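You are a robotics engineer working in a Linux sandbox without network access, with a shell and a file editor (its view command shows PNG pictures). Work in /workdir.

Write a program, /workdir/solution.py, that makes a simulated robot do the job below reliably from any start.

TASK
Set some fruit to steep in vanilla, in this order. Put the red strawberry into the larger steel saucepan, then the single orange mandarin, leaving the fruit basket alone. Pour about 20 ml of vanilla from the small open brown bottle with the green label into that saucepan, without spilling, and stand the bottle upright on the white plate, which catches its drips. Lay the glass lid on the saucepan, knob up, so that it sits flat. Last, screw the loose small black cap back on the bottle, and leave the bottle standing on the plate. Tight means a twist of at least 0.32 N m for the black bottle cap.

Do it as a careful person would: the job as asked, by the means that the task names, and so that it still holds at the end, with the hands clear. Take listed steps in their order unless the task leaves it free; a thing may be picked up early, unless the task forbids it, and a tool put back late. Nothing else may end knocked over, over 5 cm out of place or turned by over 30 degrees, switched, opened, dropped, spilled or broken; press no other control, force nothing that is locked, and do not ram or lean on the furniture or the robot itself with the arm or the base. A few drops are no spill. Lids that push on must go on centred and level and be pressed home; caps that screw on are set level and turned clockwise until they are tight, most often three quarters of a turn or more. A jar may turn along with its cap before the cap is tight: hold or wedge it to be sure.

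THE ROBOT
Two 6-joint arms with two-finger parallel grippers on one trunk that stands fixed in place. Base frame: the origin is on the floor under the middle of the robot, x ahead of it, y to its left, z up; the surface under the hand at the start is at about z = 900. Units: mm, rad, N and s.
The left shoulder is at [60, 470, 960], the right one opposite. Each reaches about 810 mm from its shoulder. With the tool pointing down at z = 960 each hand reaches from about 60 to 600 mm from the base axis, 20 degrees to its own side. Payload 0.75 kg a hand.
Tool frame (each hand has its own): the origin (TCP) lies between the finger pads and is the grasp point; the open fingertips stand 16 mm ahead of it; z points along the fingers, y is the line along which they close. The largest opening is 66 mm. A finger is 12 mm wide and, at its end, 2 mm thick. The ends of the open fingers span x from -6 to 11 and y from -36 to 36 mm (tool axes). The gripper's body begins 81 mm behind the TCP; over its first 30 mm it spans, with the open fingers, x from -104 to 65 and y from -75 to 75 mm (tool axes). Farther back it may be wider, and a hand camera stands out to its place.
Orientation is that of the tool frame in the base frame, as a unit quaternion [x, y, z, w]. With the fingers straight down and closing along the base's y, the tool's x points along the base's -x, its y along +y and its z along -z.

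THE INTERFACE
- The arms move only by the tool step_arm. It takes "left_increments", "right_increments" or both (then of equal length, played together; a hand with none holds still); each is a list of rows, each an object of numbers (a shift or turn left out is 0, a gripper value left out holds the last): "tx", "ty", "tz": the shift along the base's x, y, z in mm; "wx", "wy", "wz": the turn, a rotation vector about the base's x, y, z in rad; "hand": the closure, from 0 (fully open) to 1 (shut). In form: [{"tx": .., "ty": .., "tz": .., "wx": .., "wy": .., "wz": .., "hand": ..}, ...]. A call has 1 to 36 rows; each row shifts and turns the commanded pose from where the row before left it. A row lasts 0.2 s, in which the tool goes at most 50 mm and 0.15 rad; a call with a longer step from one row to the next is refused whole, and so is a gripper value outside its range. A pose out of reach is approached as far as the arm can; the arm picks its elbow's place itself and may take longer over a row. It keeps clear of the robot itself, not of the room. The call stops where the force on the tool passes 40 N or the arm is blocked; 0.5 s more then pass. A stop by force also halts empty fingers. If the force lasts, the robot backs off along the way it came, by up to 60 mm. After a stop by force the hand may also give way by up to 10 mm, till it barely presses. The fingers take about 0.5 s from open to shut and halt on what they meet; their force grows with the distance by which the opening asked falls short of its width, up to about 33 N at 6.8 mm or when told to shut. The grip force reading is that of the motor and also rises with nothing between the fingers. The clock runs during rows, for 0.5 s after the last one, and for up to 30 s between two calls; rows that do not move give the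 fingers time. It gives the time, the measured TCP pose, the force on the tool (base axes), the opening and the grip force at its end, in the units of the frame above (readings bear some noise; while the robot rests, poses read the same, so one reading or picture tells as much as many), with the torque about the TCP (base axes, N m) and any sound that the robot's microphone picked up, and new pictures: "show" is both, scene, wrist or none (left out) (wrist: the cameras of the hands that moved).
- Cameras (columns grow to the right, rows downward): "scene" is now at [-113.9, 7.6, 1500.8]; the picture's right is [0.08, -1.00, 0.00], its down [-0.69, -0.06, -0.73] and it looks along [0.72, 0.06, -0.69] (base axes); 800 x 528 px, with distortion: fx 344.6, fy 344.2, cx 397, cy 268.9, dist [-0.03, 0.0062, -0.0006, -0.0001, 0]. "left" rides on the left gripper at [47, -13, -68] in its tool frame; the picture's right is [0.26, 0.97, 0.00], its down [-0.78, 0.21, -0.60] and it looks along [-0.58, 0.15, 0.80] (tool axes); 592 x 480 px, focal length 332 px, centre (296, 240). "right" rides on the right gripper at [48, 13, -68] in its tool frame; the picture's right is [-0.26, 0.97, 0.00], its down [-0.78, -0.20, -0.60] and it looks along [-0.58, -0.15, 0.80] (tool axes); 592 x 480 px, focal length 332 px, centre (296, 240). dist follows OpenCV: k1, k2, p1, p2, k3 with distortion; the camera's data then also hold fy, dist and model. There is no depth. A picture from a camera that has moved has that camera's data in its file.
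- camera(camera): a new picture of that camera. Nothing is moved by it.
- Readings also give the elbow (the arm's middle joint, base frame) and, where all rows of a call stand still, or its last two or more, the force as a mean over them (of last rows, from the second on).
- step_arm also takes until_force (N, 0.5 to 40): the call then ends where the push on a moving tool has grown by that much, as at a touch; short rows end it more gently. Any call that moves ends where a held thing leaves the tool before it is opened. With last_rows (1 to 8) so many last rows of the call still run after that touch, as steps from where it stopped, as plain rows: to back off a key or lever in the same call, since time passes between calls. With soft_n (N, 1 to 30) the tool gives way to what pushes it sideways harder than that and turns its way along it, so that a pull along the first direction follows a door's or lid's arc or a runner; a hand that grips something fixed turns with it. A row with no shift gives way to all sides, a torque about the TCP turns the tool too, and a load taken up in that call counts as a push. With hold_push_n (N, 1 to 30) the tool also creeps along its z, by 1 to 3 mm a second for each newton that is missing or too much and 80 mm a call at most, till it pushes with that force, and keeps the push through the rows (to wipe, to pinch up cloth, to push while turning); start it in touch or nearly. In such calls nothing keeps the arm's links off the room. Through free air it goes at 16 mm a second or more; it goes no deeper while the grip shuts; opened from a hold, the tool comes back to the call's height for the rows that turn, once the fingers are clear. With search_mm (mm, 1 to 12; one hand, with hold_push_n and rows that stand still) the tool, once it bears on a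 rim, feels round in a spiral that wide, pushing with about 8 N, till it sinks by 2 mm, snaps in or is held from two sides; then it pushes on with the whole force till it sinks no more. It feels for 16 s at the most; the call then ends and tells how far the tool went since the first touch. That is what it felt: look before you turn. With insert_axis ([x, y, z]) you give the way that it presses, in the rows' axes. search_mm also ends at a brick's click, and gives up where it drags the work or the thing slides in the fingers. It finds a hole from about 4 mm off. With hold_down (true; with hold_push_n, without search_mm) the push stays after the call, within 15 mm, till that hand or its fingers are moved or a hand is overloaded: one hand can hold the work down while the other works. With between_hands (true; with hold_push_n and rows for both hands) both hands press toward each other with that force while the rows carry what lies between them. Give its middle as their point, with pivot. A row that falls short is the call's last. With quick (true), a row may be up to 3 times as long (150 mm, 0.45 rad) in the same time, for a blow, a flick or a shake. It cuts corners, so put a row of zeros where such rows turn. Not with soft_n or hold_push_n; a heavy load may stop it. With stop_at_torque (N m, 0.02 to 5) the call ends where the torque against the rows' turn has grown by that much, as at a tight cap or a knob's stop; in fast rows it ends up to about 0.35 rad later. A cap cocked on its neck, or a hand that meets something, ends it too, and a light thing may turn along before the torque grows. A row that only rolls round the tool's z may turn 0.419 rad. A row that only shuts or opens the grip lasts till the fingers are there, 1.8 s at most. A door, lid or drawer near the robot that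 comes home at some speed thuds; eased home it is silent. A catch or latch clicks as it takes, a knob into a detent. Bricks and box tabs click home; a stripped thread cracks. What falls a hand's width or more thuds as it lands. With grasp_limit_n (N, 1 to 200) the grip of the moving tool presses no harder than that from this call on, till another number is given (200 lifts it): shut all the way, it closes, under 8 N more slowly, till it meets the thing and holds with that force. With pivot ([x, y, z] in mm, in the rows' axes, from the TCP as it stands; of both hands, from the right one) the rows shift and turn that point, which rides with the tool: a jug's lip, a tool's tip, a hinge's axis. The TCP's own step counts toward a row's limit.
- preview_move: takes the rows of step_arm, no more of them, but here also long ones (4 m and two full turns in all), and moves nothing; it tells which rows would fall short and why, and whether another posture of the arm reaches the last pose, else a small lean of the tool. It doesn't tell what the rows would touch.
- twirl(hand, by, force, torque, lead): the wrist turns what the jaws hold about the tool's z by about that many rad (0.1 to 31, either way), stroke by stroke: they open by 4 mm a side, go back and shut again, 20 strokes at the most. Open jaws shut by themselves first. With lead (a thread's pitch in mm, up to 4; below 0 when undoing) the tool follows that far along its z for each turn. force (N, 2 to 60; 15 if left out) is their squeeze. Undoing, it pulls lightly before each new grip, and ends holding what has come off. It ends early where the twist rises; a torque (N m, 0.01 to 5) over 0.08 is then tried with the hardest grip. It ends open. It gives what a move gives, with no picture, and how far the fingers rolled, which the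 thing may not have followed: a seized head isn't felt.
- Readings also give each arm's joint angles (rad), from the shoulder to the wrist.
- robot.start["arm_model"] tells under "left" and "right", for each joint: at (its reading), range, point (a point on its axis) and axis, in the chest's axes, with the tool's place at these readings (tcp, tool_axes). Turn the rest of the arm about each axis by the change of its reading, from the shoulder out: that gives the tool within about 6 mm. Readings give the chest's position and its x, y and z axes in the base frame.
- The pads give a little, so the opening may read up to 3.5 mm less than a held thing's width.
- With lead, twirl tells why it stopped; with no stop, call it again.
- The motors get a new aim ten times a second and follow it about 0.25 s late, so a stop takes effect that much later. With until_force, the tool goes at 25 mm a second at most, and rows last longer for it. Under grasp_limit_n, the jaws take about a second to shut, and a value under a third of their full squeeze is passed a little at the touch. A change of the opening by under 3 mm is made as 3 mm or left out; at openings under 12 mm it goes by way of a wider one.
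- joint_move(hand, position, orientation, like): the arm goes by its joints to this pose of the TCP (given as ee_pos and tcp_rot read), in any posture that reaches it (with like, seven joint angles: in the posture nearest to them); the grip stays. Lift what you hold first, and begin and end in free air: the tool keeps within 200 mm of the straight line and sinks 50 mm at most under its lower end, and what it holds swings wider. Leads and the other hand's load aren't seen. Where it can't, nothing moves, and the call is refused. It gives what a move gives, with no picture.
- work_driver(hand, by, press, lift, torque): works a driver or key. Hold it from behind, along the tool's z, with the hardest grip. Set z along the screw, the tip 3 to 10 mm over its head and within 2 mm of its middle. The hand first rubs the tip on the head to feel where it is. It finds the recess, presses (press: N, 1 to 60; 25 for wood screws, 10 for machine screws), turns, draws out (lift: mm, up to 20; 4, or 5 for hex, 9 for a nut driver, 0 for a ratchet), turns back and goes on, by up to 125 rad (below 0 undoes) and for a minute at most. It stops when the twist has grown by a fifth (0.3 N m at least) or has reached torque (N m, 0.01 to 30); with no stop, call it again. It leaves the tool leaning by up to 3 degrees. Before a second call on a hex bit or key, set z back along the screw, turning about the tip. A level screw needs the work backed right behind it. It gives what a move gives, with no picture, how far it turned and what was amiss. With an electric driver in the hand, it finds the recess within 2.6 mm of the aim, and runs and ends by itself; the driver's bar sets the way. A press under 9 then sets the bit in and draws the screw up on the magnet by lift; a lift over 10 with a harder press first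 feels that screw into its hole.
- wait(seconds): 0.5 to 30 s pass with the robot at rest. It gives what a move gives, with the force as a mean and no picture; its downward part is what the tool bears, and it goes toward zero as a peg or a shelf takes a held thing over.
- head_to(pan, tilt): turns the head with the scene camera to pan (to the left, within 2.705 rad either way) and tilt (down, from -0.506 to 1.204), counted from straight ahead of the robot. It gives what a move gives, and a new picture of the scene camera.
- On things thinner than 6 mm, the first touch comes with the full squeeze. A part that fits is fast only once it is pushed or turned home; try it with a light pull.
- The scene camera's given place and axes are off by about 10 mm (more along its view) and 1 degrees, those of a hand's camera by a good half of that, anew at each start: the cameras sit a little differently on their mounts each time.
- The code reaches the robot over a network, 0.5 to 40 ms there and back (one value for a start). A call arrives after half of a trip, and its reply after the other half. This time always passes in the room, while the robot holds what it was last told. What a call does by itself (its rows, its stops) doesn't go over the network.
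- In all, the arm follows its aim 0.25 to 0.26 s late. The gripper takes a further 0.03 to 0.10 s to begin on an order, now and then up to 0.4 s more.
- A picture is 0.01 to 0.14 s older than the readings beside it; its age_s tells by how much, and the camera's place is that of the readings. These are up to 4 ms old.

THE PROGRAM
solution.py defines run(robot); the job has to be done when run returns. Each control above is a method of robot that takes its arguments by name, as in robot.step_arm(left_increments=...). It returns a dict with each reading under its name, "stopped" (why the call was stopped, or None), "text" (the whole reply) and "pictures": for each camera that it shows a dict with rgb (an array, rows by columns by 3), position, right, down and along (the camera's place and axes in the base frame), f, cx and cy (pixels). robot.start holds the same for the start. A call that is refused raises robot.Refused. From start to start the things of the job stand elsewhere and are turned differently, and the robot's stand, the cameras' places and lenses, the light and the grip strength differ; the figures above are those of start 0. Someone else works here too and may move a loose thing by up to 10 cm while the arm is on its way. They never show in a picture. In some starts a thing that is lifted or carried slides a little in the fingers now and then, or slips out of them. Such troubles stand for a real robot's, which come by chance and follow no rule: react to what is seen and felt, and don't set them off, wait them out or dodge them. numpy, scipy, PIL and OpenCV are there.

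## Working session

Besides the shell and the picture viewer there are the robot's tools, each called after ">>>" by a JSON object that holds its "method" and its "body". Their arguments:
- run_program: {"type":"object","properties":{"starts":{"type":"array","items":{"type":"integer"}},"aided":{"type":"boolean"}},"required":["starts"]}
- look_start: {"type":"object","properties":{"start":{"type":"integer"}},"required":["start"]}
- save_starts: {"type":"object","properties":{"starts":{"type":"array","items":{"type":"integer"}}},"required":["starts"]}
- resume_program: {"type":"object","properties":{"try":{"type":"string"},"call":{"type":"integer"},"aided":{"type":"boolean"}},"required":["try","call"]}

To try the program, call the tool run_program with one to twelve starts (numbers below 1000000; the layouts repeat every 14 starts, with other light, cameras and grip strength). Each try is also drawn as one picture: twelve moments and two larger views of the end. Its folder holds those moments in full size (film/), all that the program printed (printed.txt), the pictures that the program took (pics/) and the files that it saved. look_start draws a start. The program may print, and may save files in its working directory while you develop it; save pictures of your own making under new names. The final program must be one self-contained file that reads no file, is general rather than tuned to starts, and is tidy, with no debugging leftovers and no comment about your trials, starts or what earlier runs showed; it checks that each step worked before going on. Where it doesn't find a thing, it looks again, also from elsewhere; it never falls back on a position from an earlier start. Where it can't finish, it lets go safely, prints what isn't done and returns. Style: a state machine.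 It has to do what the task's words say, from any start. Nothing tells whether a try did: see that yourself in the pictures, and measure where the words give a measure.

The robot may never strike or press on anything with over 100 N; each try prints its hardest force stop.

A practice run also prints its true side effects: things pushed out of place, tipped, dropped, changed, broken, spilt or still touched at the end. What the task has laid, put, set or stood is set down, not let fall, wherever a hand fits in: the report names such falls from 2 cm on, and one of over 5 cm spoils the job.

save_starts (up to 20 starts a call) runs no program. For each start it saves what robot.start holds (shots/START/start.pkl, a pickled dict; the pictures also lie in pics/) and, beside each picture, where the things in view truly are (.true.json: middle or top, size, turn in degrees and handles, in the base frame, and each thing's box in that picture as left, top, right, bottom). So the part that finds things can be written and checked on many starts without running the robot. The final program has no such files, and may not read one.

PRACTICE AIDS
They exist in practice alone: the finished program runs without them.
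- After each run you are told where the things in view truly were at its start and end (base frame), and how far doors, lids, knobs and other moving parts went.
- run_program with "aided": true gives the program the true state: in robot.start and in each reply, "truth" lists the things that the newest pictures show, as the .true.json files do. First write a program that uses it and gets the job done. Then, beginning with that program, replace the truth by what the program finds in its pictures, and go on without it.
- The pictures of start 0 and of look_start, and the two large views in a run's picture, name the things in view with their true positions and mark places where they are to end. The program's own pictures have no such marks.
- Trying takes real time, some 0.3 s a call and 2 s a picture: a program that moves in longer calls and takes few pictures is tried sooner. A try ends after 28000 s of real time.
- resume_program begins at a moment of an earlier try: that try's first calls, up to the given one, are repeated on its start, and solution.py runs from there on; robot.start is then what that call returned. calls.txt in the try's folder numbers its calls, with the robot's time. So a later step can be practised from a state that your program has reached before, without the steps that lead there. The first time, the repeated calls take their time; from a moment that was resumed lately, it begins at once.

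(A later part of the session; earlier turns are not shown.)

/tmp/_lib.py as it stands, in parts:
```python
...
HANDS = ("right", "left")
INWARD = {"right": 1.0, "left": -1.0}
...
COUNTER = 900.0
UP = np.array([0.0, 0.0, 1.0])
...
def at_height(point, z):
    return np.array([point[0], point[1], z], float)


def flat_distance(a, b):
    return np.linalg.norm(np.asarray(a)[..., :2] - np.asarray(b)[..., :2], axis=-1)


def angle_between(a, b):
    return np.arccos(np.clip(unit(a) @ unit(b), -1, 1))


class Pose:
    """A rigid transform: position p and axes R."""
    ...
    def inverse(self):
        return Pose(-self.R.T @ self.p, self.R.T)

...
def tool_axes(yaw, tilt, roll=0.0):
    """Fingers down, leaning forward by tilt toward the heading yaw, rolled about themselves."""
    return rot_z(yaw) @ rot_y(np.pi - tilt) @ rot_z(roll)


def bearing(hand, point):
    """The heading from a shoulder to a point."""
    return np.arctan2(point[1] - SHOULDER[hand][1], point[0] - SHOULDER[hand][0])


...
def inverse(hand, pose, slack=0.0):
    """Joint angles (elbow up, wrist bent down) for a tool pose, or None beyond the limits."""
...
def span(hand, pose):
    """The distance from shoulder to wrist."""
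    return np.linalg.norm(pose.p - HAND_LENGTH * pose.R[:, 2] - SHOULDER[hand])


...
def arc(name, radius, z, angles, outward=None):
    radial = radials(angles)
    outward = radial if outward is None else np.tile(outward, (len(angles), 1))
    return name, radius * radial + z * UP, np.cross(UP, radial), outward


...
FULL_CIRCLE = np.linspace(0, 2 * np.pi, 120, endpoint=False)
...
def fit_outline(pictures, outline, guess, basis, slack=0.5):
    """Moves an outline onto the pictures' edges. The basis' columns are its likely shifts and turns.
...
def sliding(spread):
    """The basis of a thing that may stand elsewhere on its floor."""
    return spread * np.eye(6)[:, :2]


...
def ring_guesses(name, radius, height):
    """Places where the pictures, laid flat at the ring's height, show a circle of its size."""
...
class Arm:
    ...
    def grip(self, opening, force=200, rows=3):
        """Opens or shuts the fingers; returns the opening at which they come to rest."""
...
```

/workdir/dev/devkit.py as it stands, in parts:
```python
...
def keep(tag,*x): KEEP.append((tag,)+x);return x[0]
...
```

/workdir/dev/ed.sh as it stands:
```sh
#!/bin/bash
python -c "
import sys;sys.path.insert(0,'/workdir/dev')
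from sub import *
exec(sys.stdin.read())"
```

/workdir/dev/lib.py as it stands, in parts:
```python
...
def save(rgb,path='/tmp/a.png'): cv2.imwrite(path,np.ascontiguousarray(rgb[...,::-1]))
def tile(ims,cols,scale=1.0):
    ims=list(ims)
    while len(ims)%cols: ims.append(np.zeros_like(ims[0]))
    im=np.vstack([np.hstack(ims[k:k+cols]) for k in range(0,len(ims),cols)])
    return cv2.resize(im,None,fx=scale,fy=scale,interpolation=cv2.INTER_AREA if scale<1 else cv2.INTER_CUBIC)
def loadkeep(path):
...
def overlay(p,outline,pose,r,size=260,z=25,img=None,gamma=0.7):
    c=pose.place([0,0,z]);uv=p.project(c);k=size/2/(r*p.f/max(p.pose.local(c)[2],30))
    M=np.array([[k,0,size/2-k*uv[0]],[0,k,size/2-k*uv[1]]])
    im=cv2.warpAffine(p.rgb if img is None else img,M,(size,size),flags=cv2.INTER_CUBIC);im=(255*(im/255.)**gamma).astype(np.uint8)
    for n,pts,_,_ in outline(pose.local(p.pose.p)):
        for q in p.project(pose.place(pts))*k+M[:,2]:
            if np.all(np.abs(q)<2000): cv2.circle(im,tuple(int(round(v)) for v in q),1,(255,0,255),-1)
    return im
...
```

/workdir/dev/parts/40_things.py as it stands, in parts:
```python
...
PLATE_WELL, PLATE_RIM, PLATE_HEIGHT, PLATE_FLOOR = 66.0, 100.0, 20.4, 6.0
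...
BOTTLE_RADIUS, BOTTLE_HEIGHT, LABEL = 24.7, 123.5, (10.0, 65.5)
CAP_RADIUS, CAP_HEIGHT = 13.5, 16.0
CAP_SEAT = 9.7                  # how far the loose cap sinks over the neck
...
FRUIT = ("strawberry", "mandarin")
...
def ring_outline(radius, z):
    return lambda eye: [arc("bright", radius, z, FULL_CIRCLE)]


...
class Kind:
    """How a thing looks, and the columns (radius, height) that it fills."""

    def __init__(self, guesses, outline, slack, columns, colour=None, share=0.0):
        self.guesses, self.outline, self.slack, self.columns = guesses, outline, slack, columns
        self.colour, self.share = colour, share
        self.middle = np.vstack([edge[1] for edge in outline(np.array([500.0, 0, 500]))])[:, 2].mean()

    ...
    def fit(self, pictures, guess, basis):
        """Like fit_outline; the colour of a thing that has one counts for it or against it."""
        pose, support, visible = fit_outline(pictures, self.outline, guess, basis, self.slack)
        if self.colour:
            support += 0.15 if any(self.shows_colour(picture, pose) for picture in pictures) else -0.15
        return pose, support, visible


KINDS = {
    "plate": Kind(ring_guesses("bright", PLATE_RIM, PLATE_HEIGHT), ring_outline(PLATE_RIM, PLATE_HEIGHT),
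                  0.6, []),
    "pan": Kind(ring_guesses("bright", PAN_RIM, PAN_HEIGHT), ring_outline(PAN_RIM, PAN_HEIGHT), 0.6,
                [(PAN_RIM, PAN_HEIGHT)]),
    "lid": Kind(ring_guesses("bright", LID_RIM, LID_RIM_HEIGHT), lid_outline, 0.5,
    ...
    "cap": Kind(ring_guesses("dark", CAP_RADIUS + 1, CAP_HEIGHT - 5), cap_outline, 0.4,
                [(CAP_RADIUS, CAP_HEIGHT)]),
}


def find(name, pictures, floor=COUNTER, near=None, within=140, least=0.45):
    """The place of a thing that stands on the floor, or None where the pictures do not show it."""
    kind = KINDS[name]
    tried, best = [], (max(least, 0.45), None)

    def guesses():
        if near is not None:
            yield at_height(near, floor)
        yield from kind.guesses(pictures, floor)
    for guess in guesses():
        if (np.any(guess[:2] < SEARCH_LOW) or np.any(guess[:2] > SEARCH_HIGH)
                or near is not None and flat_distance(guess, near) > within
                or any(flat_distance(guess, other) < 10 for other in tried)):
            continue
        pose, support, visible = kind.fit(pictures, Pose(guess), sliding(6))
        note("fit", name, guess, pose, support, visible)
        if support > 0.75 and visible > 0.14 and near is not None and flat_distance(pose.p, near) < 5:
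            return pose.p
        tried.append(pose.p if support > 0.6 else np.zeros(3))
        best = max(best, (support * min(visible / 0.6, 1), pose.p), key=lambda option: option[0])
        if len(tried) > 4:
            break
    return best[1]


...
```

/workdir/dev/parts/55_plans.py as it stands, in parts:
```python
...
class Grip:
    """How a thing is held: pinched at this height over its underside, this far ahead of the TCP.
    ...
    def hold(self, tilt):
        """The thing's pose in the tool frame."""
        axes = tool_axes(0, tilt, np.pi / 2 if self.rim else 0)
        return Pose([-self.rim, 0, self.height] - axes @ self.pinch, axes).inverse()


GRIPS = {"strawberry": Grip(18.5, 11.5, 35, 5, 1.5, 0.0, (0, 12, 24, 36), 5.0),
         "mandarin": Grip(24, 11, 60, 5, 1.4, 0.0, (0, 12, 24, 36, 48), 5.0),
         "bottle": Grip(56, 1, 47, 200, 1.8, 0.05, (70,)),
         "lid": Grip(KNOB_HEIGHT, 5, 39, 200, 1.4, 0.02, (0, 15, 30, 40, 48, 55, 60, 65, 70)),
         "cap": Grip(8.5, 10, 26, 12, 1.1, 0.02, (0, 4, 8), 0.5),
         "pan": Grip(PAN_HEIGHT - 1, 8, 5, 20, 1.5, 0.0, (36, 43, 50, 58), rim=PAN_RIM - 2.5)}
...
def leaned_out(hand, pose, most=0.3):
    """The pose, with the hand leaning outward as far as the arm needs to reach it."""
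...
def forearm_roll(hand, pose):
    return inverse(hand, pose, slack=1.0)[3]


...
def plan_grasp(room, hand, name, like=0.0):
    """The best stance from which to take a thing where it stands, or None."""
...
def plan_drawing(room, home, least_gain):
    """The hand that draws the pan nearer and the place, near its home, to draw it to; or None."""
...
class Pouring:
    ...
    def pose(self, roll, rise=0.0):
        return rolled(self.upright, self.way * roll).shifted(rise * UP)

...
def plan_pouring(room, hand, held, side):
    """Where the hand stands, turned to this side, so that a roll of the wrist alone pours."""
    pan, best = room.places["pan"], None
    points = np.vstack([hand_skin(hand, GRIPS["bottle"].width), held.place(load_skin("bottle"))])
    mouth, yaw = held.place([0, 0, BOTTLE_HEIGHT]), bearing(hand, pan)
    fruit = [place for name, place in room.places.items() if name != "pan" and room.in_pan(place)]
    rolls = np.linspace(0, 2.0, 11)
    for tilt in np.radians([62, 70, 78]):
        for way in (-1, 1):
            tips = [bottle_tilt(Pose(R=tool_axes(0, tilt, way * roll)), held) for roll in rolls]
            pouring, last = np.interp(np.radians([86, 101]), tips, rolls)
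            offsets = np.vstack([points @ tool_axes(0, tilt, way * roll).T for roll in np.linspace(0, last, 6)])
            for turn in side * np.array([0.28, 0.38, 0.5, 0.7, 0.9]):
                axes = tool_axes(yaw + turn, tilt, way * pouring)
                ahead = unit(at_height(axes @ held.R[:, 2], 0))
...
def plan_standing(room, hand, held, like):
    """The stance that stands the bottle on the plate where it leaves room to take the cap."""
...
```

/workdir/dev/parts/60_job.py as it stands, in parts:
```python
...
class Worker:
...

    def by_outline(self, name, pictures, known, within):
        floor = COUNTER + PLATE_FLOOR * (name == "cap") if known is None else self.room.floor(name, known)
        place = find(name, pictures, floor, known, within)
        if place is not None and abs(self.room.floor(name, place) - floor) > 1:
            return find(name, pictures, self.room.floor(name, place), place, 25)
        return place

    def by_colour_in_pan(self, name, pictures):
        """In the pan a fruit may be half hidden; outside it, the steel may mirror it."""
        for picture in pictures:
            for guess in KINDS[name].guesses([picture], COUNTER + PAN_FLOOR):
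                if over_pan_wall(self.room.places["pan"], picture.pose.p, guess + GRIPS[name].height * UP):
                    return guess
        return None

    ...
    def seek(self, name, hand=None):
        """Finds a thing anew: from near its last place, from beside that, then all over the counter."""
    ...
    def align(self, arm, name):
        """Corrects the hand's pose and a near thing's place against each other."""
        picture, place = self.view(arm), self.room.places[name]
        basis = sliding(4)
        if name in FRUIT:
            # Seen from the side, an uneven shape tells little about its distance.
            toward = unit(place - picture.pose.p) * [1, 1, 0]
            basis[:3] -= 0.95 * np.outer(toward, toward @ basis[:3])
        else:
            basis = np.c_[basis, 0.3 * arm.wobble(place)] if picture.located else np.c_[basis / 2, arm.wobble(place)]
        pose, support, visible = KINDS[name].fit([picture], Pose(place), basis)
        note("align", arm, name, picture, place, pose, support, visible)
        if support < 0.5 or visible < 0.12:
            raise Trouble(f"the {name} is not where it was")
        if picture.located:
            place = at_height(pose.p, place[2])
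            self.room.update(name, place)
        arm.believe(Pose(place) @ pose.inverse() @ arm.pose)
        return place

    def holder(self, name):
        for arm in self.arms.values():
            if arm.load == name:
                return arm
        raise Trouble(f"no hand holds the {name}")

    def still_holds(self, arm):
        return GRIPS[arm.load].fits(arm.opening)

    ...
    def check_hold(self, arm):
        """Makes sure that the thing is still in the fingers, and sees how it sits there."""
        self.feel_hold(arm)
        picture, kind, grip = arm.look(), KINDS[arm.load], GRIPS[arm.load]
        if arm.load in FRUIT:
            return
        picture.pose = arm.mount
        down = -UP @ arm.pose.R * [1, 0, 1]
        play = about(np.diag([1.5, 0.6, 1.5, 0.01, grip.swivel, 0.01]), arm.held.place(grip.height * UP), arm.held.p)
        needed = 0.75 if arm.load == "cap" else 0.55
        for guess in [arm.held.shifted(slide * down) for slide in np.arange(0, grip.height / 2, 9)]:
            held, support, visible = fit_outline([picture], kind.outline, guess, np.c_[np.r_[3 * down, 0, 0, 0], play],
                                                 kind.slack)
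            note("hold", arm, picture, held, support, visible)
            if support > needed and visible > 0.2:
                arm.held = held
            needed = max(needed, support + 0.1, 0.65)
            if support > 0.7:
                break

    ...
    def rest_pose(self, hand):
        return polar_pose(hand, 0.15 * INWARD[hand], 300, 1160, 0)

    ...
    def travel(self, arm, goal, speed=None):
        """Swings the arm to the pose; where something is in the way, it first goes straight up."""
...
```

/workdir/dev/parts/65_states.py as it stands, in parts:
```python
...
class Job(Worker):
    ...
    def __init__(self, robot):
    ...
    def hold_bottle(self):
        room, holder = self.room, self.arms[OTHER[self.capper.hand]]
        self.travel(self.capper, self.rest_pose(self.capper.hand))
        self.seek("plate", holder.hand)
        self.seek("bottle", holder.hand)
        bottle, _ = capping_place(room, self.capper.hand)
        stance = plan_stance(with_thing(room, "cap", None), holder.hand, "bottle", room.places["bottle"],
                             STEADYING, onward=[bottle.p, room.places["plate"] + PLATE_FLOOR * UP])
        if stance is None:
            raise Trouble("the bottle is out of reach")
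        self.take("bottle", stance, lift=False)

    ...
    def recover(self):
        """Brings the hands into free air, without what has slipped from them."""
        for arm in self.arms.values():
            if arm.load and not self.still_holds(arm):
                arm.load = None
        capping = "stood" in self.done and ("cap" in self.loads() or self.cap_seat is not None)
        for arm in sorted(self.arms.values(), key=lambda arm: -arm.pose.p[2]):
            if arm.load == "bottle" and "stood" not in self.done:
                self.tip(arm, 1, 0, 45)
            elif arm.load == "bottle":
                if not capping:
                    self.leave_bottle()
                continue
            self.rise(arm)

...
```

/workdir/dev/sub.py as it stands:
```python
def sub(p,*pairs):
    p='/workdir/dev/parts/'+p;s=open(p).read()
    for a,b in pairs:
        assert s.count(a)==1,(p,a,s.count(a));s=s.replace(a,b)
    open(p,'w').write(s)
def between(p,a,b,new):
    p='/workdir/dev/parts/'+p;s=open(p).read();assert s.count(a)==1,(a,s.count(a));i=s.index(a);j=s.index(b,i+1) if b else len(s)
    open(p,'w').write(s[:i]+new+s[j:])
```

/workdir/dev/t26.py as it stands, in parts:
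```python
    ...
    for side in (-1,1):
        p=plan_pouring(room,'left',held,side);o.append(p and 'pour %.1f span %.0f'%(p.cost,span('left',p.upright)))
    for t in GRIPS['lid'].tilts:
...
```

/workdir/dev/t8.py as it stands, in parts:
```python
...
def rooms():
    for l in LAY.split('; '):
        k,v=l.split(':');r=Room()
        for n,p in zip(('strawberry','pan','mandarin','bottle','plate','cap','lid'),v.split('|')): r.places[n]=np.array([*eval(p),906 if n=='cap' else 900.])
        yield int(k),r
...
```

>>> {"method": "run_program", "body": {"starts": [3,4,11,13], "aided": true}}

```text
start 3: the program ran to its end; ended at 317 s after 170 calls; force stops 0; side effects: vanilla bottle/cap tipped; vanilla bottle/cap was dropped, not set down; picture: runs/043_start3/film.png
truly, at the start (base frame, mm): strawberry middle [320.0, -243.0, 922.0], turned -131.0 degrees; saucepan middle [693.0, 30.0, 949.0], turned 0.0 degrees; mandarin middle [566.0, 181.0, 923.0], turned 89.0 degrees; vanilla extract bottle middle [500.0, -159.0, 962.0], turned 170.0 degrees; side plate middle [395.0, -10.0, 910.0], turned -90.0 degrees; saucepan lid middle [371.0, 237.0, 929.0], turned 81.0 degrees; silicone spatula middle [430.0, 500.0, 906.0], turned -90.0 degrees; ramekin middle [650.0, -410.0, 923.0], turned -90.0 degrees; hob power key middle [644.0, 505.0, 903.0], slid to -0.0 (shut 0.0, open 2.0); hob plus key middle [644.0, 542.0, 903.0], slid to -0.0 (shut 0.0, open 2.0); hob minus key middle [644.0, 570.0, 903.0], slid to -0.0 (shut 0.0, open 2.0)
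truly, at the end (base frame, mm): strawberry middle [320.0, -243.0, 922.0], turned -131.0 degrees; saucepan middle [693.0, 30.0, 949.0], turned 0.0 degrees; mandarin middle [566.0, 181.0, 923.0], turned 89.0 degrees; vanilla extract bottle middle [500.0, -159.0, 962.0], turned 170.0 degrees; side plate middle [395.0, -10.0, 910.0], turned -90.0 degrees; saucepan lid middle [371.0, 237.0, 929.0], turned 81.0 degrees; black bottle cap middle [597.0, -413.0, 913.0], turned 90.0 degrees; ramekin middle [650.0, -410.0, 923.0], turned -90.0 degrees; silicone spatula middle [430.0, 500.0, 906.0], turned -90.0 degrees; whisk middle [730.0, -290.0, 927.0], turned 3.0 degrees; ramekin middle [780.0, -420.0, 923.0], turned -90.0 degrees; teaspoon middle [680.0, -200.0, 907.0], turned -4.0 degrees; hob power key middle [644.0, 505.0, 903.0], slid to -0.0 (shut 0.0, open 2.0); hob plus key middle [644.0, 542.0, 903.0], slid to -0.0 (shut 0.0, open 2.0); spoon middle [690.0, -135.0, 909.0], turned 2.0 degrees; hob minus key middle [644.0, 570.0, 903.0], slid to -0.0 (shut 0.0, open 2.0)
truly, parts that move: hob power key slides from 0 (shut) to 2 (open) mm: -0 at the start, -0 to -0 on the way, -0 at the end; hob plus key slides from 0 (shut) to 2 (open) mm: -0 at the start, -0 to -0 on the way, -0 at the end; hob minus key slides from 0 (shut) to 2 (open) mm: -0 at the start, -0 to -0 on the way, -0 at the end; back right ring key slides from 0 (shut) to 2 (open) mm: -0 at the start, -0 to -0 on the way, -0 at the end; top baking drawer slides from 0 (shut) to 380 (open) mm: 0 at the start, 0 to 0 on the way, 0 at the end; front right ring key slides from 0 (shut) to 2 (open) mm: -0 at the start, -0 to -0 on the way, -0 at the end; dial turns from 0 (shut) to 355 (open) degrees: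 0 at the start, 0 to 0 on the way, 0 at the end
[55 103] heard: thud
[58 106] drop 1030 [411.0, -446.0, 908.0] 0 18.0
[73 136] heard: thud
[76 139] drop 1030 [401.0, -446.0, 908.0] 0 33.0
[90 168] heard: thud
[93 171] drop 1030 [401.0, -445.0, 908.0] 0 46.0
[111 205] heard: thud
[114 208] drop 1030 [400.0, -446.0, 908.0] 0 60.0
[128 237] heard: thud
[131 240] drop 1030 [403.0, -445.0, 908.0] 0 73.0
[146 271] heard: thud
[149 274] drop 1100 [400.0, -445.0, 908.0] 0 87.0
[163 304] heard: thud
[166 308] drop 1160 [597.0, -413.0, 913.0] 90 90.0
sim 317 s, real 453 s

start 4: the program ran to its end; ended at 234 s after 124 calls; force stops 0; side effects: vanilla bottle/cap tipped; vanilla bottle/cap on the floor; picture: runs/043_start4/film.png
truly, at the start (base frame, mm): strawberry middle [427.0, -158.0, 922.0], turned -178.0 degrees; saucepan middle [693.0, 30.0, 949.0], turned 0.0 degrees; mandarin middle [580.0, 200.0, 923.0], turned -90.0 degrees; vanilla extract bottle middle [509.0, -198.0, 962.0], turned -155.0 degrees; side plate middle [395.0, -10.0, 910.0], turned -90.0 degrees; saucepan lid middle [441.0, 251.0, 929.0], turned 87.0 degrees; silicone spatula middle [430.0, 500.0, 906.0], turned -90.0 degrees; ramekin middle [650.0, -410.0, 923.0], turned -90.0 degrees; hob power key middle [644.0, 505.0, 903.0], slid to -0.0 (shut 0.0, open 2.0); hob plus key middle [644.0, 542.0, 903.0], slid to -0.0 (shut 0.0, open 2.0); hob minus key middle [644.0, 570.0, 903.0], slid to -0.0 (shut 0.0, open 2.0)
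truly, at the end (base frame, mm): strawberry middle [427.0, -158.0, 922.0], turned -178.0 degrees; saucepan middle [693.0, 30.0, 949.0], turned 0.0 degrees; mandarin middle [580.0, 200.0, 923.0], turned -90.0 degrees; vanilla extract bottle middle [509.0, -198.0, 962.0], turned -155.0 degrees; side plate middle [395.0, -10.0, 910.0], turned -90.0 degrees; saucepan lid middle [441.0, 251.0, 929.0], turned 87.0 degrees; ramekin middle [650.0, -410.0, 923.0], turned -90.0 degrees; silicone spatula middle [430.0, 500.0, 906.0], turned -90.0 degrees; whisk middle [730.0, -290.0, 927.0], turned 3.0 degrees; ramekin middle [780.0, -420.0, 923.0], turned -90.0 degrees; teaspoon middle [680.0, -200.0, 907.0], turned -4.0 degrees; hob power key middle [644.0, 505.0, 903.0], slid to -0.0 (shut 0.0, open 2.0); hob plus key middle [644.0, 542.0, 903.0], slid to -0.0 (shut 0.0, open 2.0); hob minus key middle [644.0, 570.0, 903.0], slid to -0.0 (shut 0.0, open 2.0); back right ring key middle [644.0, 607.0, 903.0], slid to -0.0 (shut 0.0, open 2.0); top baking drawer middle [495.0, 365.0, 756.0], slid to 0.0 (shut 0.0, open 380.0)
truly, parts that move: hob power key slides from 0 (shut) to 2 (open) mm: -0 at the start, -0 to -0 on the way, -0 at the end; hob plus key slides from 0 (shut) to 2 (open) mm: -0 at the start, -0 to -0 on the way, -0 at the end; hob minus key slides from 0 (shut) to 2 (open) mm: -0 at the start, -0 to -0 on the way, -0 at the end; back right ring key slides from 0 (shut) to 2 (open) mm: -0 at the start, -0 to -0 on the way, -0 at the end; top baking drawer slides from 0 (shut) to 380 (open) mm: 0 at the start, 0 to 0 on the way, 0 at the end; front right ring key slides from 0 (shut) to 2 (open) mm: -0 at the start, -0 to -0 on the way, -0 at the end; dial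 turns from 0 (shut) to 355 (open) degrees: 0 at the start, 0 to 0 on the way, 0 at the end
[57 106] heard: thud
[60 109] drop 1030 [409.0, -452.0, 908.0] 0 37.0
[74 138] heard: thud
[77 142] drop 1030 [412.0, -443.0, 908.0] 0 51.0
[93 173] heard: thud
[96 176] drop 1030 [396.0, -451.0, 908.0] 0 78.0
[110 206] heard: thud, thud, thud
[111 207] heard: thud
[113 209] drop 1030 [397.0, -455.0, 1022.0] 3 92.0
[124 234] the fingers missed the cap
sim 234 s, real 379 s

start 11: the program ran to its end; ended at 306 s after 162 calls; force stops 0; side effects: vanilla bottle/cap tipped; vanilla bottle/cap on the floor; vanilla bottle/cap was dropped, not set down; picture: runs/043_start11/film.png
truly, at the start (base frame, mm): strawberry middle [315.0, -209.0, 922.0], turned 55.0 degrees; saucepan middle [692.0, 95.0, 949.0], turned 3.0 degrees; mandarin middle [568.0, 267.0, 923.0], turned 99.0 degrees; vanilla extract bottle middle [443.0, -152.0, 962.0], turned 158.0 degrees; side plate middle [374.0, 5.0, 910.0], turned -178.0 degrees; saucepan lid middle [403.0, 299.0, 929.0], turned 174.0 degrees; black bottle cap middle [322.0, 4.0, 914.0], turned -179.0 degrees; ramekin middle [650.0, -360.0, 923.0], turned -90.0 degrees
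truly, at the end (base frame, mm): strawberry middle [315.0, -209.0, 922.0], turned 55.0 degrees; saucepan middle [692.0, 95.0, 949.0], turned 3.0 degrees; mandarin middle [568.0, 267.0, 923.0], turned 99.0 degrees; vanilla extract bottle middle [443.0, -152.0, 962.0], turned 158.0 degrees; side plate middle [374.0, 13.0, 910.0], turned 172.0 degrees; saucepan lid middle [403.0, 299.0, 929.0], turned 174.0 degrees; silicone spatula middle [428.0, 550.0, 906.0], turned -89.0 degrees; top baking drawer middle [495.0, 415.0, 756.0], slid to 0.0 (shut 0.0, open 380.0); second baking drawer middle [494.0, 415.0, 584.0], slid to 0.0 (shut 0.0, open 380.0); measuring cup middle [704.0, 303.0, 928.0], turned -125.0 degrees; ramekin middle [650.0, -360.0, 923.0], turned -90.0 degrees; mixer cord middle [780.0, 584.0, 909.0]
truly, parts that move: hob power key slides from 0 (shut) to 2 (open) mm: -0 at the start, -0 to -0 on the way, -0 at the end; hob plus key slides from 0 (shut) to 2 (open) mm: -0 at the start, -0 to -0 on the way, -0 at the end; top baking drawer slides from 0 (shut) to 380 (open) mm: 0 at the start, 0 to 0 on the way, 0 at the end; hob minus key slides from 0 (shut) to 2 (open) mm: -0 at the start, -0 to -0 on the way, -0 at the end; back right ring key slides from 0 (shut) to 2 (open) mm: -0 at the start, -0 to -0 on the way, -0 at the end; dial turns from 0 (shut) to 355 (open) degrees: 0 at the start, 0 to 0 on the way, 0 at the end; front right ring key slides from 0 (shut) to 2 (open) mm: -0 at the start, -0 to -0 on the way, -0 at the end; back left ring key slides from 0 (shut) to 2 (open) mm: -0 at the start, -0 to -0 on the way, -0 at the end
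[57 108] heard: thud
[60 112] drop 1030 [331.0, 463.0, 908.0] 180 147.0
[75 142] heard: thud
[78 145] drop 1030 [368.0, 444.0, 908.0] 180 126.0
[95 178] drop 1030 [330.0, 430.0, 908.0] 0 57.0
[112 210] drop 1030 [339.0, 468.0, 908.0] 180 82.0
[132 246] drop 1030 [362.0, 504.0, 913.0] 90 -68.0
[148 278] heard: thud, thud, thud
[151 281] drop 1100 [395.0, 455.0, 1097.0] 87 -91.0
[162 306] the fingers missed the cap
sim 306 s, real 452 s

start 13: the program ran to its end; ended at 316 s after 171 calls; force stops 0; side effects: vanilla bottle/cap tipped; vanilla bottle/cap was dropped, not set down; picture: runs/043_start13/film.png
truly, at the start (base frame, mm): strawberry middle [369.0, -250.0, 922.0], turned 127.0 degrees; saucepan middle [693.0, 80.0, 949.0], turned 0.0 degrees; mandarin middle [569.0, 277.0, 923.0], turned 92.0 degrees; vanilla extract bottle middle [414.0, -123.0, 962.0], turned 6.0 degrees; side plate middle [393.0, 65.0, 910.0], turned -175.0 degrees; saucepan lid middle [414.0, 305.0, 929.0], turned -179.0 degrees; black bottle cap middle [341.0, 60.0, 914.0], turned -175.0 degrees; ramekin middle [650.0, -360.0, 923.0], turned -90.0 degrees
truly, at the end (base frame, mm): strawberry middle [369.0, -250.0, 922.0], turned 127.0 degrees; saucepan middle [693.0, 80.0, 949.0], turned 0.0 degrees; mandarin middle [569.0, 277.0, 923.0], turned 92.0 degrees; vanilla extract bottle middle [414.0, -123.0, 962.0], turned 6.0 degrees; side plate middle [393.0, 65.0, 910.0], turned -175.0 degrees; saucepan lid middle [414.0, 305.0, 929.0], turned -179.0 degrees; black bottle cap middle [378.0, 429.0, 908.0], turned 35.0 degrees; silicone spatula middle [429.0, 551.0, 906.0], turned -87.0 degrees; ramekin middle [650.0, -360.0, 923.0], turned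 -90.0 degrees; hob power key middle [644.0, 555.0, 903.0], slid to -0.0 (shut 0.0, open 2.0); hob plus key middle [644.0, 592.0, 903.0], slid to -0.0 (shut 0.0, open 2.0); top baking drawer middle [495.0, 415.0, 756.0], slid to 0.0 (shut 0.0, open 380.0); hob minus key middle [644.0, 620.0, 903.0], slid to -0.0 (shut 0.0, open 2.0)
truly, parts that move: hob power key slides from 0 (shut) to 2 (open) mm: -0 at the start, -0 to -0 on the way, -0 at the end; top baking drawer slides from 0 (shut) to 380 (open) mm: 0 at the start, 0 to 0 on the way, 0 at the end; dial turns from 0 (shut) to 355 (open) degrees: 0 at the start, 0 to 0 on the way, 0 at the end; back left ring key slides from 0 (shut) to 2 (open) mm: -0 at the start, -0 to -0 on the way, -0 at the end; second baking drawer slides from 0 (shut) to 380 (open) mm: 0 at the start, 0 to 0 on the way, 0 at the end; front right ring key slides from 0 (shut) to 2 (open) mm: -0 at the start, -0 to -0 on the way, -0 at the end; hob plus key slides from 0 (shut) to 2 (open) mm: -0 at the start, -0 to -0 on the way, -0 at the end; hob minus key slides from 0 (shut) to 2 (open) mm: -0 at the start, -0 to -0 on the way, -0 at the end
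[54 99] heard: thud
[57 102] drop 1030 [292.0, 418.0, 908.0] 180 34.0
[71 130] heard: thud
[74 134] drop 1030 [322.0, 459.0, 908.0] 180 51.0
[91 166] drop 1030 [388.0, 468.0, 908.0] 180 31.0
[105 195] heard: thud
[108 198] drop 1030 [382.0, 443.0, 908.0] 180 17.0
[127 235] heard: thud
[130 238] drop 1030 [350.0, 453.0, 908.0] 180 41.0
[145 268] heard: thud
[148 272] drop 1100 [378.0, 443.0, 908.0] 180 27.0
[164 305] heard: thud, thud
[167 308] drop 1160 [378.0, 429.0, 908.0] 180 35.0
sim 316 s, real 457 s
```

```bash
cd /workdir/dev; cat > t48.py <<'E'
from lib import *
D=[]
for s in (3,4,11,13):
    K=loadkeep('/workdir/runs/043_start%d/keep.pkl'%s)
    shift=[k[3] for k in K if k[0]=='cap'][0]
    for k in K:
        if k[0] in('cap','near') and k[2]['centre'][2]<920:
            D.append((s,k[0],k[1],at_height(k[2]['centre']+shift,k[2]['centre'][2]-(13.5 if 45<k[2]['tilt']<135 else 8)),k[2]['tilt'],k[2]['yaw']))
if __name__=='__main__':
    print(len(D))
    sel=[d for d in D if d[0]==3][:7]+[d for d in D if d[0]==3][-2:]+[d for d in D if d[0]==4][2:6]+[d for d in D if d[0]==11][2:23]+[d for d in D if d[0]==13][2:8]
    save(tile([overlay(d[2],lambda e:[],Pose(d[3]),40,180,8) for d in sel],10));print([(d[0],d[1],d[4]) for d in sel])
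E
python t48.py
```

```text
92
[(3, 'near', 0), (3, 'near', 0), (3, 'cap', 0), (3, 'cap', 0), (3, 'near', 0), (3, 'near', 0), (3, 'cap', 0), (3, 'cap', 90), (3, 'cap', 90), (4, 'cap', 0), (4, 'cap', 0), (4, 'near', 0), (4, 'near', 0), (11, 'cap', 180), (11, 'cap', 180), (11, 'near', 180), (11, 'near', 180), (11, 'cap', 180), (11, 'cap', 180), (11, 'near', 180), (11, 'near', 180), (11, 'cap', 0), (11, 'cap', 0), (11, 'near', 0), (11, 'near', 0), (11, 'cap', 180), (11, 'cap', 180), (11, 'near', 180), (11, 'near', 180), (11, 'cap', 90), (11, 'cap', 90), (11, 'near', 90), (11, 'near', 90), (13, 'cap', 180), (13, 'cap', 180), (13, 'near', 180), (13, 'near', 180), (13, 'cap', 180), (13, 'cap', 180)]
```

View /tmp/a.png

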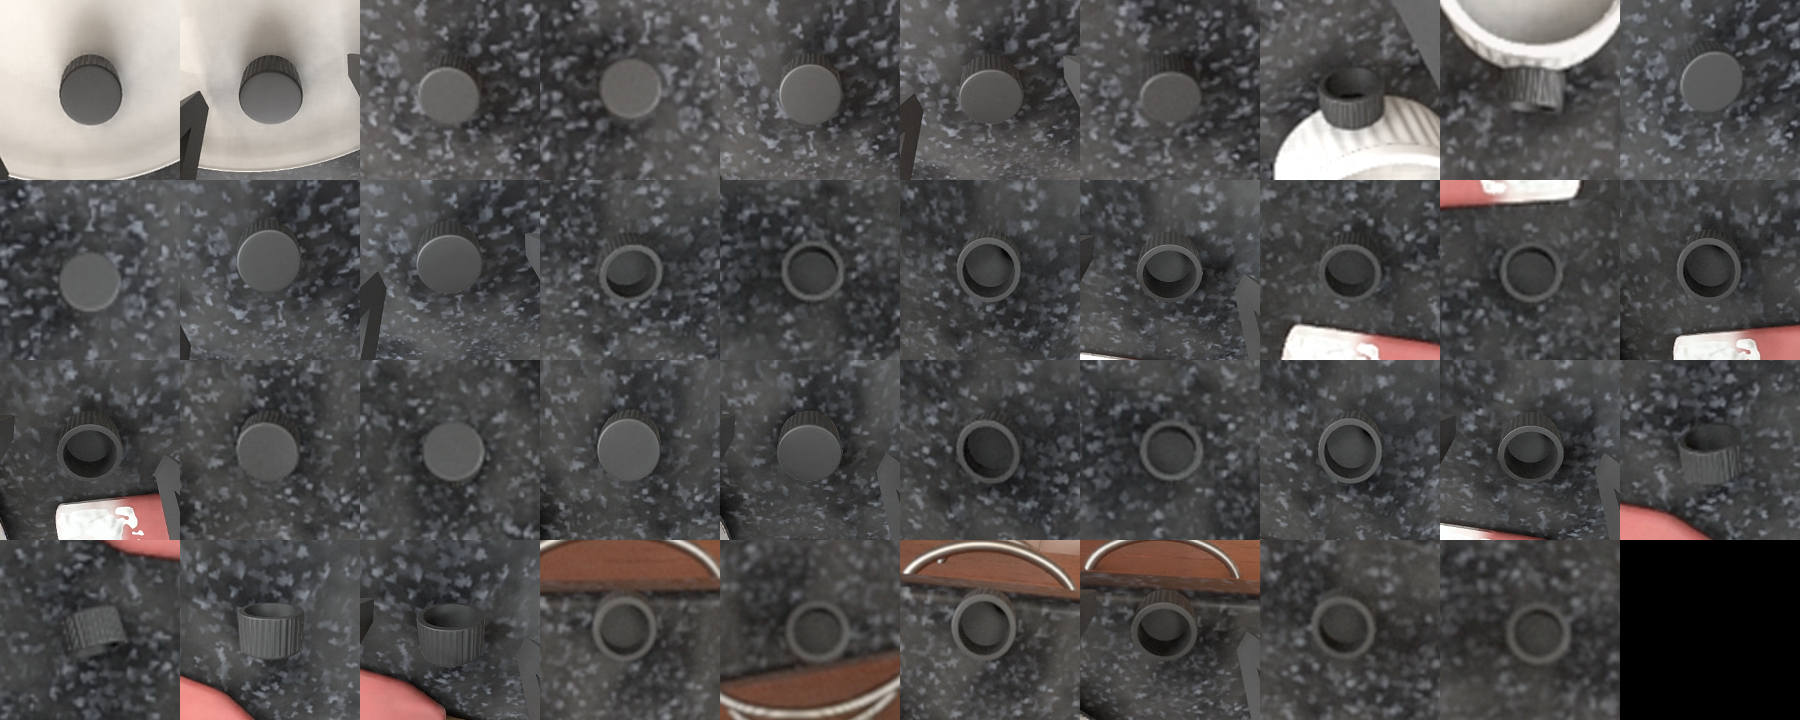

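```bash
cd /workdir/dev; cat > t49.py <<'E'
from t48 import *
import lib
def ol(eye): return [arc("bright",13.3,15.7,FULL_CIRCLE[::3])]
def inner(eye): return [arc("dark",10.4,16,FULL_CIRCLE[::3])]
G=ring_guesses("bright",13.3,15.7)
for s,tag,p,c,tilt,yaw in D:
    if c[2]>903: continue
    if tag=='near' and np.random.rand()<0.7: continue
    g=G([p],COUNTER);d=[flat_distance(x,c) for x in g]
    rank=next((k for k,x in enumerate(d) if x<7),-1)
    res=[fit_outline([p],ol,Pose(x),sliding(3),0.4) for x in g[:8]]
    false=max([r[1]*min(r[2]/0.6,1) for r,x in zip(res,d) if x>10]+[0])
    t=fit_outline([p],ol,Pose(c),sliding(4),0.4)
    i=fit_outline([p],inner,t[0],sliding(0.3),0.4)
    print(s,tag,tilt,p.located,'rank',rank,'true %.2f vis %.1f'%t[1:],(t[0].p-c)[:2],'false %.2f'%false,'inner %.2f'%i[1])
E
python t49.py
```

```text
3 cap 0 True rank 1 true 0.82 vis 1.0 [-0.48 -0.11] false 0.57 inner 0.33
3 cap 0 True rank 1 true 1.00 vis 1.0 [-0.65 -0.27] false 0.55 inner 0.28
3 near 0 True rank 0 true 0.80 vis 1.0 [-0.2  -0.09] false 0.46 inner 0.30
3 near 0 True rank 0 true 0.85 vis 1.0 [-0.17  0.02] false 0.42 inner 0.28
3 cap 0 True rank 10 true 0.82 vis 1.0 [-1.57 -0.49] false 0.58 inner 0.35
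3 cap 0 True rank 1 true 1.00 vis 1.0 [-1.57 -0.51] false 0.49 inner 0.28
3 near 0 True rank 0 true 0.68 vis 1.0 [-1.11 -0.18] false 0.50 inner 0.28
3 cap 0 True rank 2 true 0.82 vis 1.0 [-1.63 -0.47] false 0.50 inner 0.35
3 cap 0 True rank 1 true 0.97 vis 1.0 [-1.54 -0.56] false 0.47 inner 0.33
3 near 0 True rank 1 true 0.72 vis 1.0 [-1.03 -0.22] false 0.38 inner 0.30
3 cap 0 True rank 1 true 0.88 vis 1.0 [-1.38 -0.12] false 0.46 inner 0.38
3 cap 0 True rank 1 true 0.93 vis 1.0 [-1.44 -0.28] false 0.42 inner 0.28
3 near 0 True rank 0 true 0.72 vis 1.0 [-1.    0.08] false 0.46 inner 0.30
3 near 0 True rank 0 true 0.75 vis 1.0 [-0.85  0.08] false 0.38 inner 0.28
3 cap 0 True rank 1 true 0.90 vis 1.0 [-1.2  -0.09] false 0.54 inner 0.38
3 cap 0 True rank 1 true 1.00 vis 1.0 [-1.24 -0.14] false 0.47 inner 0.28
3 cap 0 True rank 11 true 0.68 vis 1.0 [-0.83 -0.04] false 0.57 inner 0.35
3 cap 0 True rank 1 true 0.95 vis 1.0 [-0.93  0.03] false 0.42 inner 0.33
3 near 0 True rank 0 true 0.78 vis 1.0 [-0.45  0.23] false 0.47 inner 0.30
3 cap 90 True rank -1 true 0.25 vis 1.0 [-4.16 -1.66] false 0.39 inner 0.40
3 cap 90 True rank -1 true 0.30 vis 1.0 [ 5.83 -1.23] false 0.50 inner 0.38
4 cap 0 True rank 0 true 0.90 vis 1.0 [-6.36  0.04] false 0.50 inner 0.35
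4 cap 0 True rank 0 true 0.82 vis 1.0 [-6.23 -0.13] false 0.62 inner 0.30
4 cap 0 True rank -1 true 1.00 vis 1.0 [-6.77  0.05] false 0.47 inner 0.38
4 cap 0 True rank -1 true 1.00 vis 1.0 [-6.94 -0.13] false 0.42 inner 0.30
4 cap 0 True rank -1 true 0.70 vis 1.0 [-7.44  0.13] false 0.50 inner 0.40
4 cap 0 True rank -1 true 0.90 vis 1.0 [-7.34  0.11] false 0.48 inner 0.30
4 near 0 True rank -1 true 0.65 vis 1.0 [-6.88  0.33] false 0.40 inner 0.28
11 cap 180 True rank 69 true 0.88 vis 1.0 [-1.49 -0.98] false 0.42 inner 1.00
11 cap 180 True rank 23 true 0.95 vis 1.0 [-1.6  -1.01] false 0.60 inner 1.00
11 near 180 True rank 24 true 0.82 vis 1.0 [-1.39 -0.91] false 0.35 inner 0.42
11 cap 180 True rank -1 true 0.75 vis 1.0 [-1.94 -0.25] false 0.46 inner 1.00
11 cap 180 True rank 94 true 0.95 vis 1.0 [-2.05 -0.22] false 0.38 inner 1.00
11 cap 0 True rank 0 true 0.97 vis 1.0 [-1.89 -0.93] false 0.44 inner 0.35
11 cap 0 True rank 0 true 0.95 vis 1.0 [-1.99 -0.99] false 0.60 inner 0.00
11 cap 180 True rank 30 true 0.97 vis 1.0 [-1.26 -0.37] false 0.71 inner 0.93
11 cap 180 True rank 20 true 1.00 vis 1.0 [-1.3  -0.42] false 0.50 inner 1.00
11 near 180 True rank 20 true 0.93 vis 1.0 [-1.19 -0.26] false 0.54 inner 0.42
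11 cap 90 True rank -1 true 0.40 vis 1.0 [9.22 0.64] false 0.42 inner 0.28
11 cap 90 True rank 37 true 0.55 vis 1.0 [-3.49 -2.79] false 0.35 inner 0.15
13 cap 180 True rank 52 true 0.90 vis 1.0 [-2.37 -2.92] false 0.58 inner 0.97
13 cap 180 True rank 31 true 0.85 vis 1.0 [-2.39 -2.79] false 0.50 inner 1.00
13 near 180 True rank 58 true 0.93 vis 1.0 [-2.23 -2.82] false 0.58 inner 0.80
13 cap 180 True rank 29 true 0.85 vis 1.0 [-2.68 -3.33] false 0.42 inner 1.00
13 cap 180 True rank 27 true 0.65 vis 1.0 [-2.65 -3.28] false 0.55 inner 1.00
13 near 180 True rank 20 true 0.97 vis 1.0 [-2.59 -3.38] false 0.33 inner 0.75
13 cap 180 True rank -1 true 0.57 vis 1.0 [-3.85 -2.81] false 0.40 inner 0.70
13 cap 180 True rank -1 true 0.78 vis 1.0 [-3.57 -2.73] false 0.50 inner 1.00
13 near 180 True rank -1 true 0.80 vis 1.0 [-3.31 -2.75] false 0.80 inner 0.70
13 cap 180 True rank -1 true 0.68 vis 1.0 [-3.62 -2.67] false 0.46 inner 0.97
13 cap 180 True rank 56 true 0.90 vis 1.0 [-3.39 -2.6 ] false 0.37 inner 1.00
13 near 180 True rank 30 true 0.97 vis 1.0 [-3.25 -2.62] false 0.40 inner 0.95
13 cap 180 True rank 64 true 0.88 vis 1.0 [-2.5  -2.31] false 0.47 inner 1.00
13 cap 180 True rank 31 true 0.80 vis 1.0 [-2.33 -2.25] false 0.38 inner 1.00
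13 cap 180 True rank 143 true 0.72 vis 1.0 [-2.85 -2.78] false 0.40 inner 1.00
13 cap 180 True rank 48 true 0.95 vis 1.0 [-2.85 -2.82] false 0.35 inner 1.00
13 near 180 True rank 31 true 0.90 vis 1.0 [-2.66 -2.73] false 0.42 inner 0.60
13 cap 180 True rank -1 true 0.70 vis 1.0 [-2.87 -2.66] false 0.40 inner 1.00
13 cap 180 True rank 51 true 0.95 vis 1.0 [-2.76 -2.53] false 0.41 inner 1.00
```

```bash
cd /workdir/dev; ./ed.sh <<'E'
sub('40_things.py',("""    def __init__(self, guesses, outline, slack, columns, colour=None, share=0.0):
        self.guesses, self.outline, self.slack, self.columns = guesses, outline, slack, columns
        self.colour, self.share = colour, share
""","""    def __init__(self, guesses, outline, slack, columns, colour=None, share=0.0, least=0.45):
        self.guesses, self.outline, self.slack, self.columns = guesses, outline, slack, columns
        self.colour, self.share, self.least = colour, share, least
"""),
("""                [(CAP_RADIUS, CAP_HEIGHT)]),
}

""","""                [(CAP_RADIUS, CAP_HEIGHT)]),
}
# On the dark counter, what stands out of the cap is the sheen of its top.
FALLEN_CAP = Kind(ring_guesses("bright", *CAP_TOP), ring_outline(*CAP_TOP), 0.4, [], least=0.66)


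def kind_on(name, floor):
    return FALLEN_CAP if name == "cap" and floor < COUNTER + 1 else KINDS[name]

"""),
("CAP_RADIUS, CAP_HEIGHT = 13.5, 16.0","CAP_RADIUS, CAP_HEIGHT, CAP_TOP = 13.5, 16.0, (13.3, 15.7)"),
("within=140, least=0.45):","within=140, least=0.0):"),
("""    kind = KINDS[name]
    tried, best = [], (max(least, 0.45), None)""","""    kind = kind_on(name, floor)
    tried, best = [], (max(least, kind.least), None)"""))
between('60_job.py',"    def by_outline(","    def by_colour_in_pan(",'''    def by_outline(self, name, pictures, known, within):
        floors = [COUNTER if known is None else self.room.floor(name, known)]
        for floor in (COUNTER + PLATE_FLOOR, COUNTER) if name == "cap" else floors:
            place = find(name, pictures, floor, known, within)
            if place is not None and abs(self.room.floor(name, place) - floor) > 1:
                place = find(name, pictures, self.room.floor(name, place), place, 25)
            if place is not None:
                return place
        return None

''')
sub('60_job.py',("pose, support, visible = KINDS[name].fit([picture], Pose(place), basis)","pose, support, visible = kind_on(name, place[2]).fit([picture], Pose(place), basis)"),
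("np.arange(0, grip.height / 2, 9)]","np.arange(0, min(grip.height - 7, 32), 9)]"))
sub('65_states.py',("""        self.travel(self.capper, self.rest_pose(self.capper.hand))
        self.seek("plate", holder.hand)""","""        aside = np.array([420, room.places["plate"][1] - 260 * INWARD[self.capper.hand], COUNTER + 75])
        waiting = Pose(aside, tool_axes(bearing(self.capper.hand, aside), 0))
        self.travel(self.capper, leaned_out(self.capper.hand, waiting))
        self.seek("plate", holder.hand)"""),
("""            if arm.load and not self.still_holds(arm):
                arm.load = None
""","""            if arm.load and not self.still_holds(arm):
                below = (arm.pose @ arm.held).p
                self.room.places[arm.load] = at_height(below, self.room.floor(arm.load, below))
                arm.load = None
"""))
sub('55_plans.py',('"bottle": Grip(56, 1, 47, 200, 1.8, 0.05, (70,))','"bottle": Grip(40, 1, 47, 200, 1.8, 0.05, (60,))'),("rolls = np.linspace(0, 2.0, 11)","rolls = np.linspace(0, 2.4, 13)"))
E
cat t8.py | head -30; grep -n "grip.height / 2\|min(grip.height" parts/60_job.py; cat > t50.py <<'E'
from t8 import *
import sys
for hgt,tl_ in ((56,70),(40,60)):
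  GRIPS['bottle']=Grip(hgt,1,47,200,1.8,0.05,(tl_,))
  print(hgt,tl_)
  for s,room in enumerate(rooms()) if not isinstance(rooms(),dict) else rooms().items():
    d=plan_drawing(room,room.places['pan'],10)
    if d: room.places['pan']=d[1]
    for f in FRUIT: room.places[f]=room.places['pan']+[-20,20 if f=='mandarin' else -30,4]
    held=GRIPS['bottle'].hold(GRIPS['bottle'].tilts[0]);opts=[]
    for hand in HANDS:
        for side in (-1,1):
            p=plan_pouring(room,hand,held,side)
            if p:
                like=forearm_roll(hand,p.upright);g=plan_grasp(room,hand,'bottle',like)
                opts.append((p.cost+(g.cost if g else 10),hand,side,like,g,p))
    c,hand,side,like,g,p=min(opts,key=lambda o:o[0])
    st=plan_standing(room,hand,held,like)
    m=(p.pose(1.75)@held).place([0,0,BOTTLE_HEIGHT])
    print(s,hand,side,'pour %.1f'%p.cost,'grasp',g and round(g.cost,1),'stand',st and round(st.cost,1),'tcp z %.0f mouth z %.0f span %.0f tilt %.0f last %.2f'%(p.upright.p[2],m[2],span(hand,p.upright),np.degrees(angle_between(p.upright.R[:,2],-UP)),p.last),g and np.round(inverse(hand,g.down)[3:5],1))
E
python t50.py
```

```text
from lib import *
LAY="""0:(351,-232)|(610,30)|(563,234)|(431,-210)|(395,-10)|(395,-62)|(401,246); 1:(339,-162)|(631,138)|(580,300)|(408,-121)|(373,76)|(321,80)|(399,334); 2:(374,39)|(610,230)|(556,432)|(485,-83)|(395,190)|(395,138)|(420,400); 3:(320,-243)|(610,30)|(566,181)|(500,-159)|(395,-10)|(395,-62)|(371,237); 4:(427,-158)|(610,30)|(580,200)|(509,-198)|(395,-10)|(395,-62)|(441,251); 5:(297,-224)|(610,30)|(563,228)|(460,-255)|(373,-12)|(425,-8)|(383,231); 6:(356,-222)|(610,80)|(555,316)|(525,-216)|(360,42)|(358,94)|(387,278); 7:(329,-232)|(615,16)|(556,245)|(470,-316)|(377,-18)|(325,-15)|(400,228); 8:(424,-285)|(610,-20)|(569,125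)|(541,-335)|(373,-114)|(422,-98)|(390,205); 9:(294,-306)|(610,-20)|(563,222)|(545,-209)|(395,-60)|(395,-112)|(362,186); 10:(452,-222)|(610,30)|(560,188)|(529,-199)|(395,-10)|(395,-62)|(365,228); 11:(315,-209)|(609,91)|(568,267)|(443,-152)|(374,5)|(322,4)|(403,299); 12:(412,-211)|(610,30)|(551,203)|(480,-210)|(371,-1)|(367,51)|(376,243); 13:(369,-250)|(610,80)|(569,277)|(414,-123)|(393,65)|(341,60)|(414,305)"""
def rooms():
    for l in LAY.split('; '):
        k,v=l.split(':');r=Room()
        for n,p in zip(('strawberry','pan','mandarin','bottle','plate','cap','lid'),v.split('|')): r.places[n]=np.array([*eval(p),906 if n=='cap' else 900.])
        yield int(k),r
def tl(p): return round(np.degrees(angle_between(p.R[:,2],-UP)))
if __name__=='__main__':
  for k,r in rooms():
    t=time.time();out=[]
    for n in GRIPS:
        o=n[:3]
        for h in HANDS:
            s=plan_grasp(r,h,n)
            if s: o+=' %s%d/%.1f'%(h[0],tl(s.down),s.cost)
        out.append(o)
    t1=time.time()
    for n in ('strawberry','mandarin'):
        for h in HANDS:
            d=plan_descent(r,h,n,np.array([3,0,6.]))
            out.append('%s%s %s'%(n[0],h[0],d and '%.0f@%d'%(d.fall,tl(d.poses[-1]))))
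    t2=time.time()
    for h in HANDS:
        p=plan_pouring(r,h,GRIPS['bottle'].hold(np.radians(70)));out.append('P%s %s'%(h[0],p and '%.1f z%.0f t%d w%d'%(p.cost,p.upright.p[2],tl(p.upright),p.way)))
    print(k,'|'.join(out),'%.1f %.1f %.1f'%(t1-t,t2-t1,time.time()-t2))
165:        for guess in [arm.held.shifted(slide * down) for slide in np.arange(0, min(grip.height - 7, 32), 9)]:
56 70Traceback (most recent call last):
  File "/workdir/dev/t50.py", line 7, in <module>
    d=plan_drawing(room,room.places['pan'],10)
                        ^^^^^^^^^^^
AttributeError: 'tuple' object has no attribute 'places'
```

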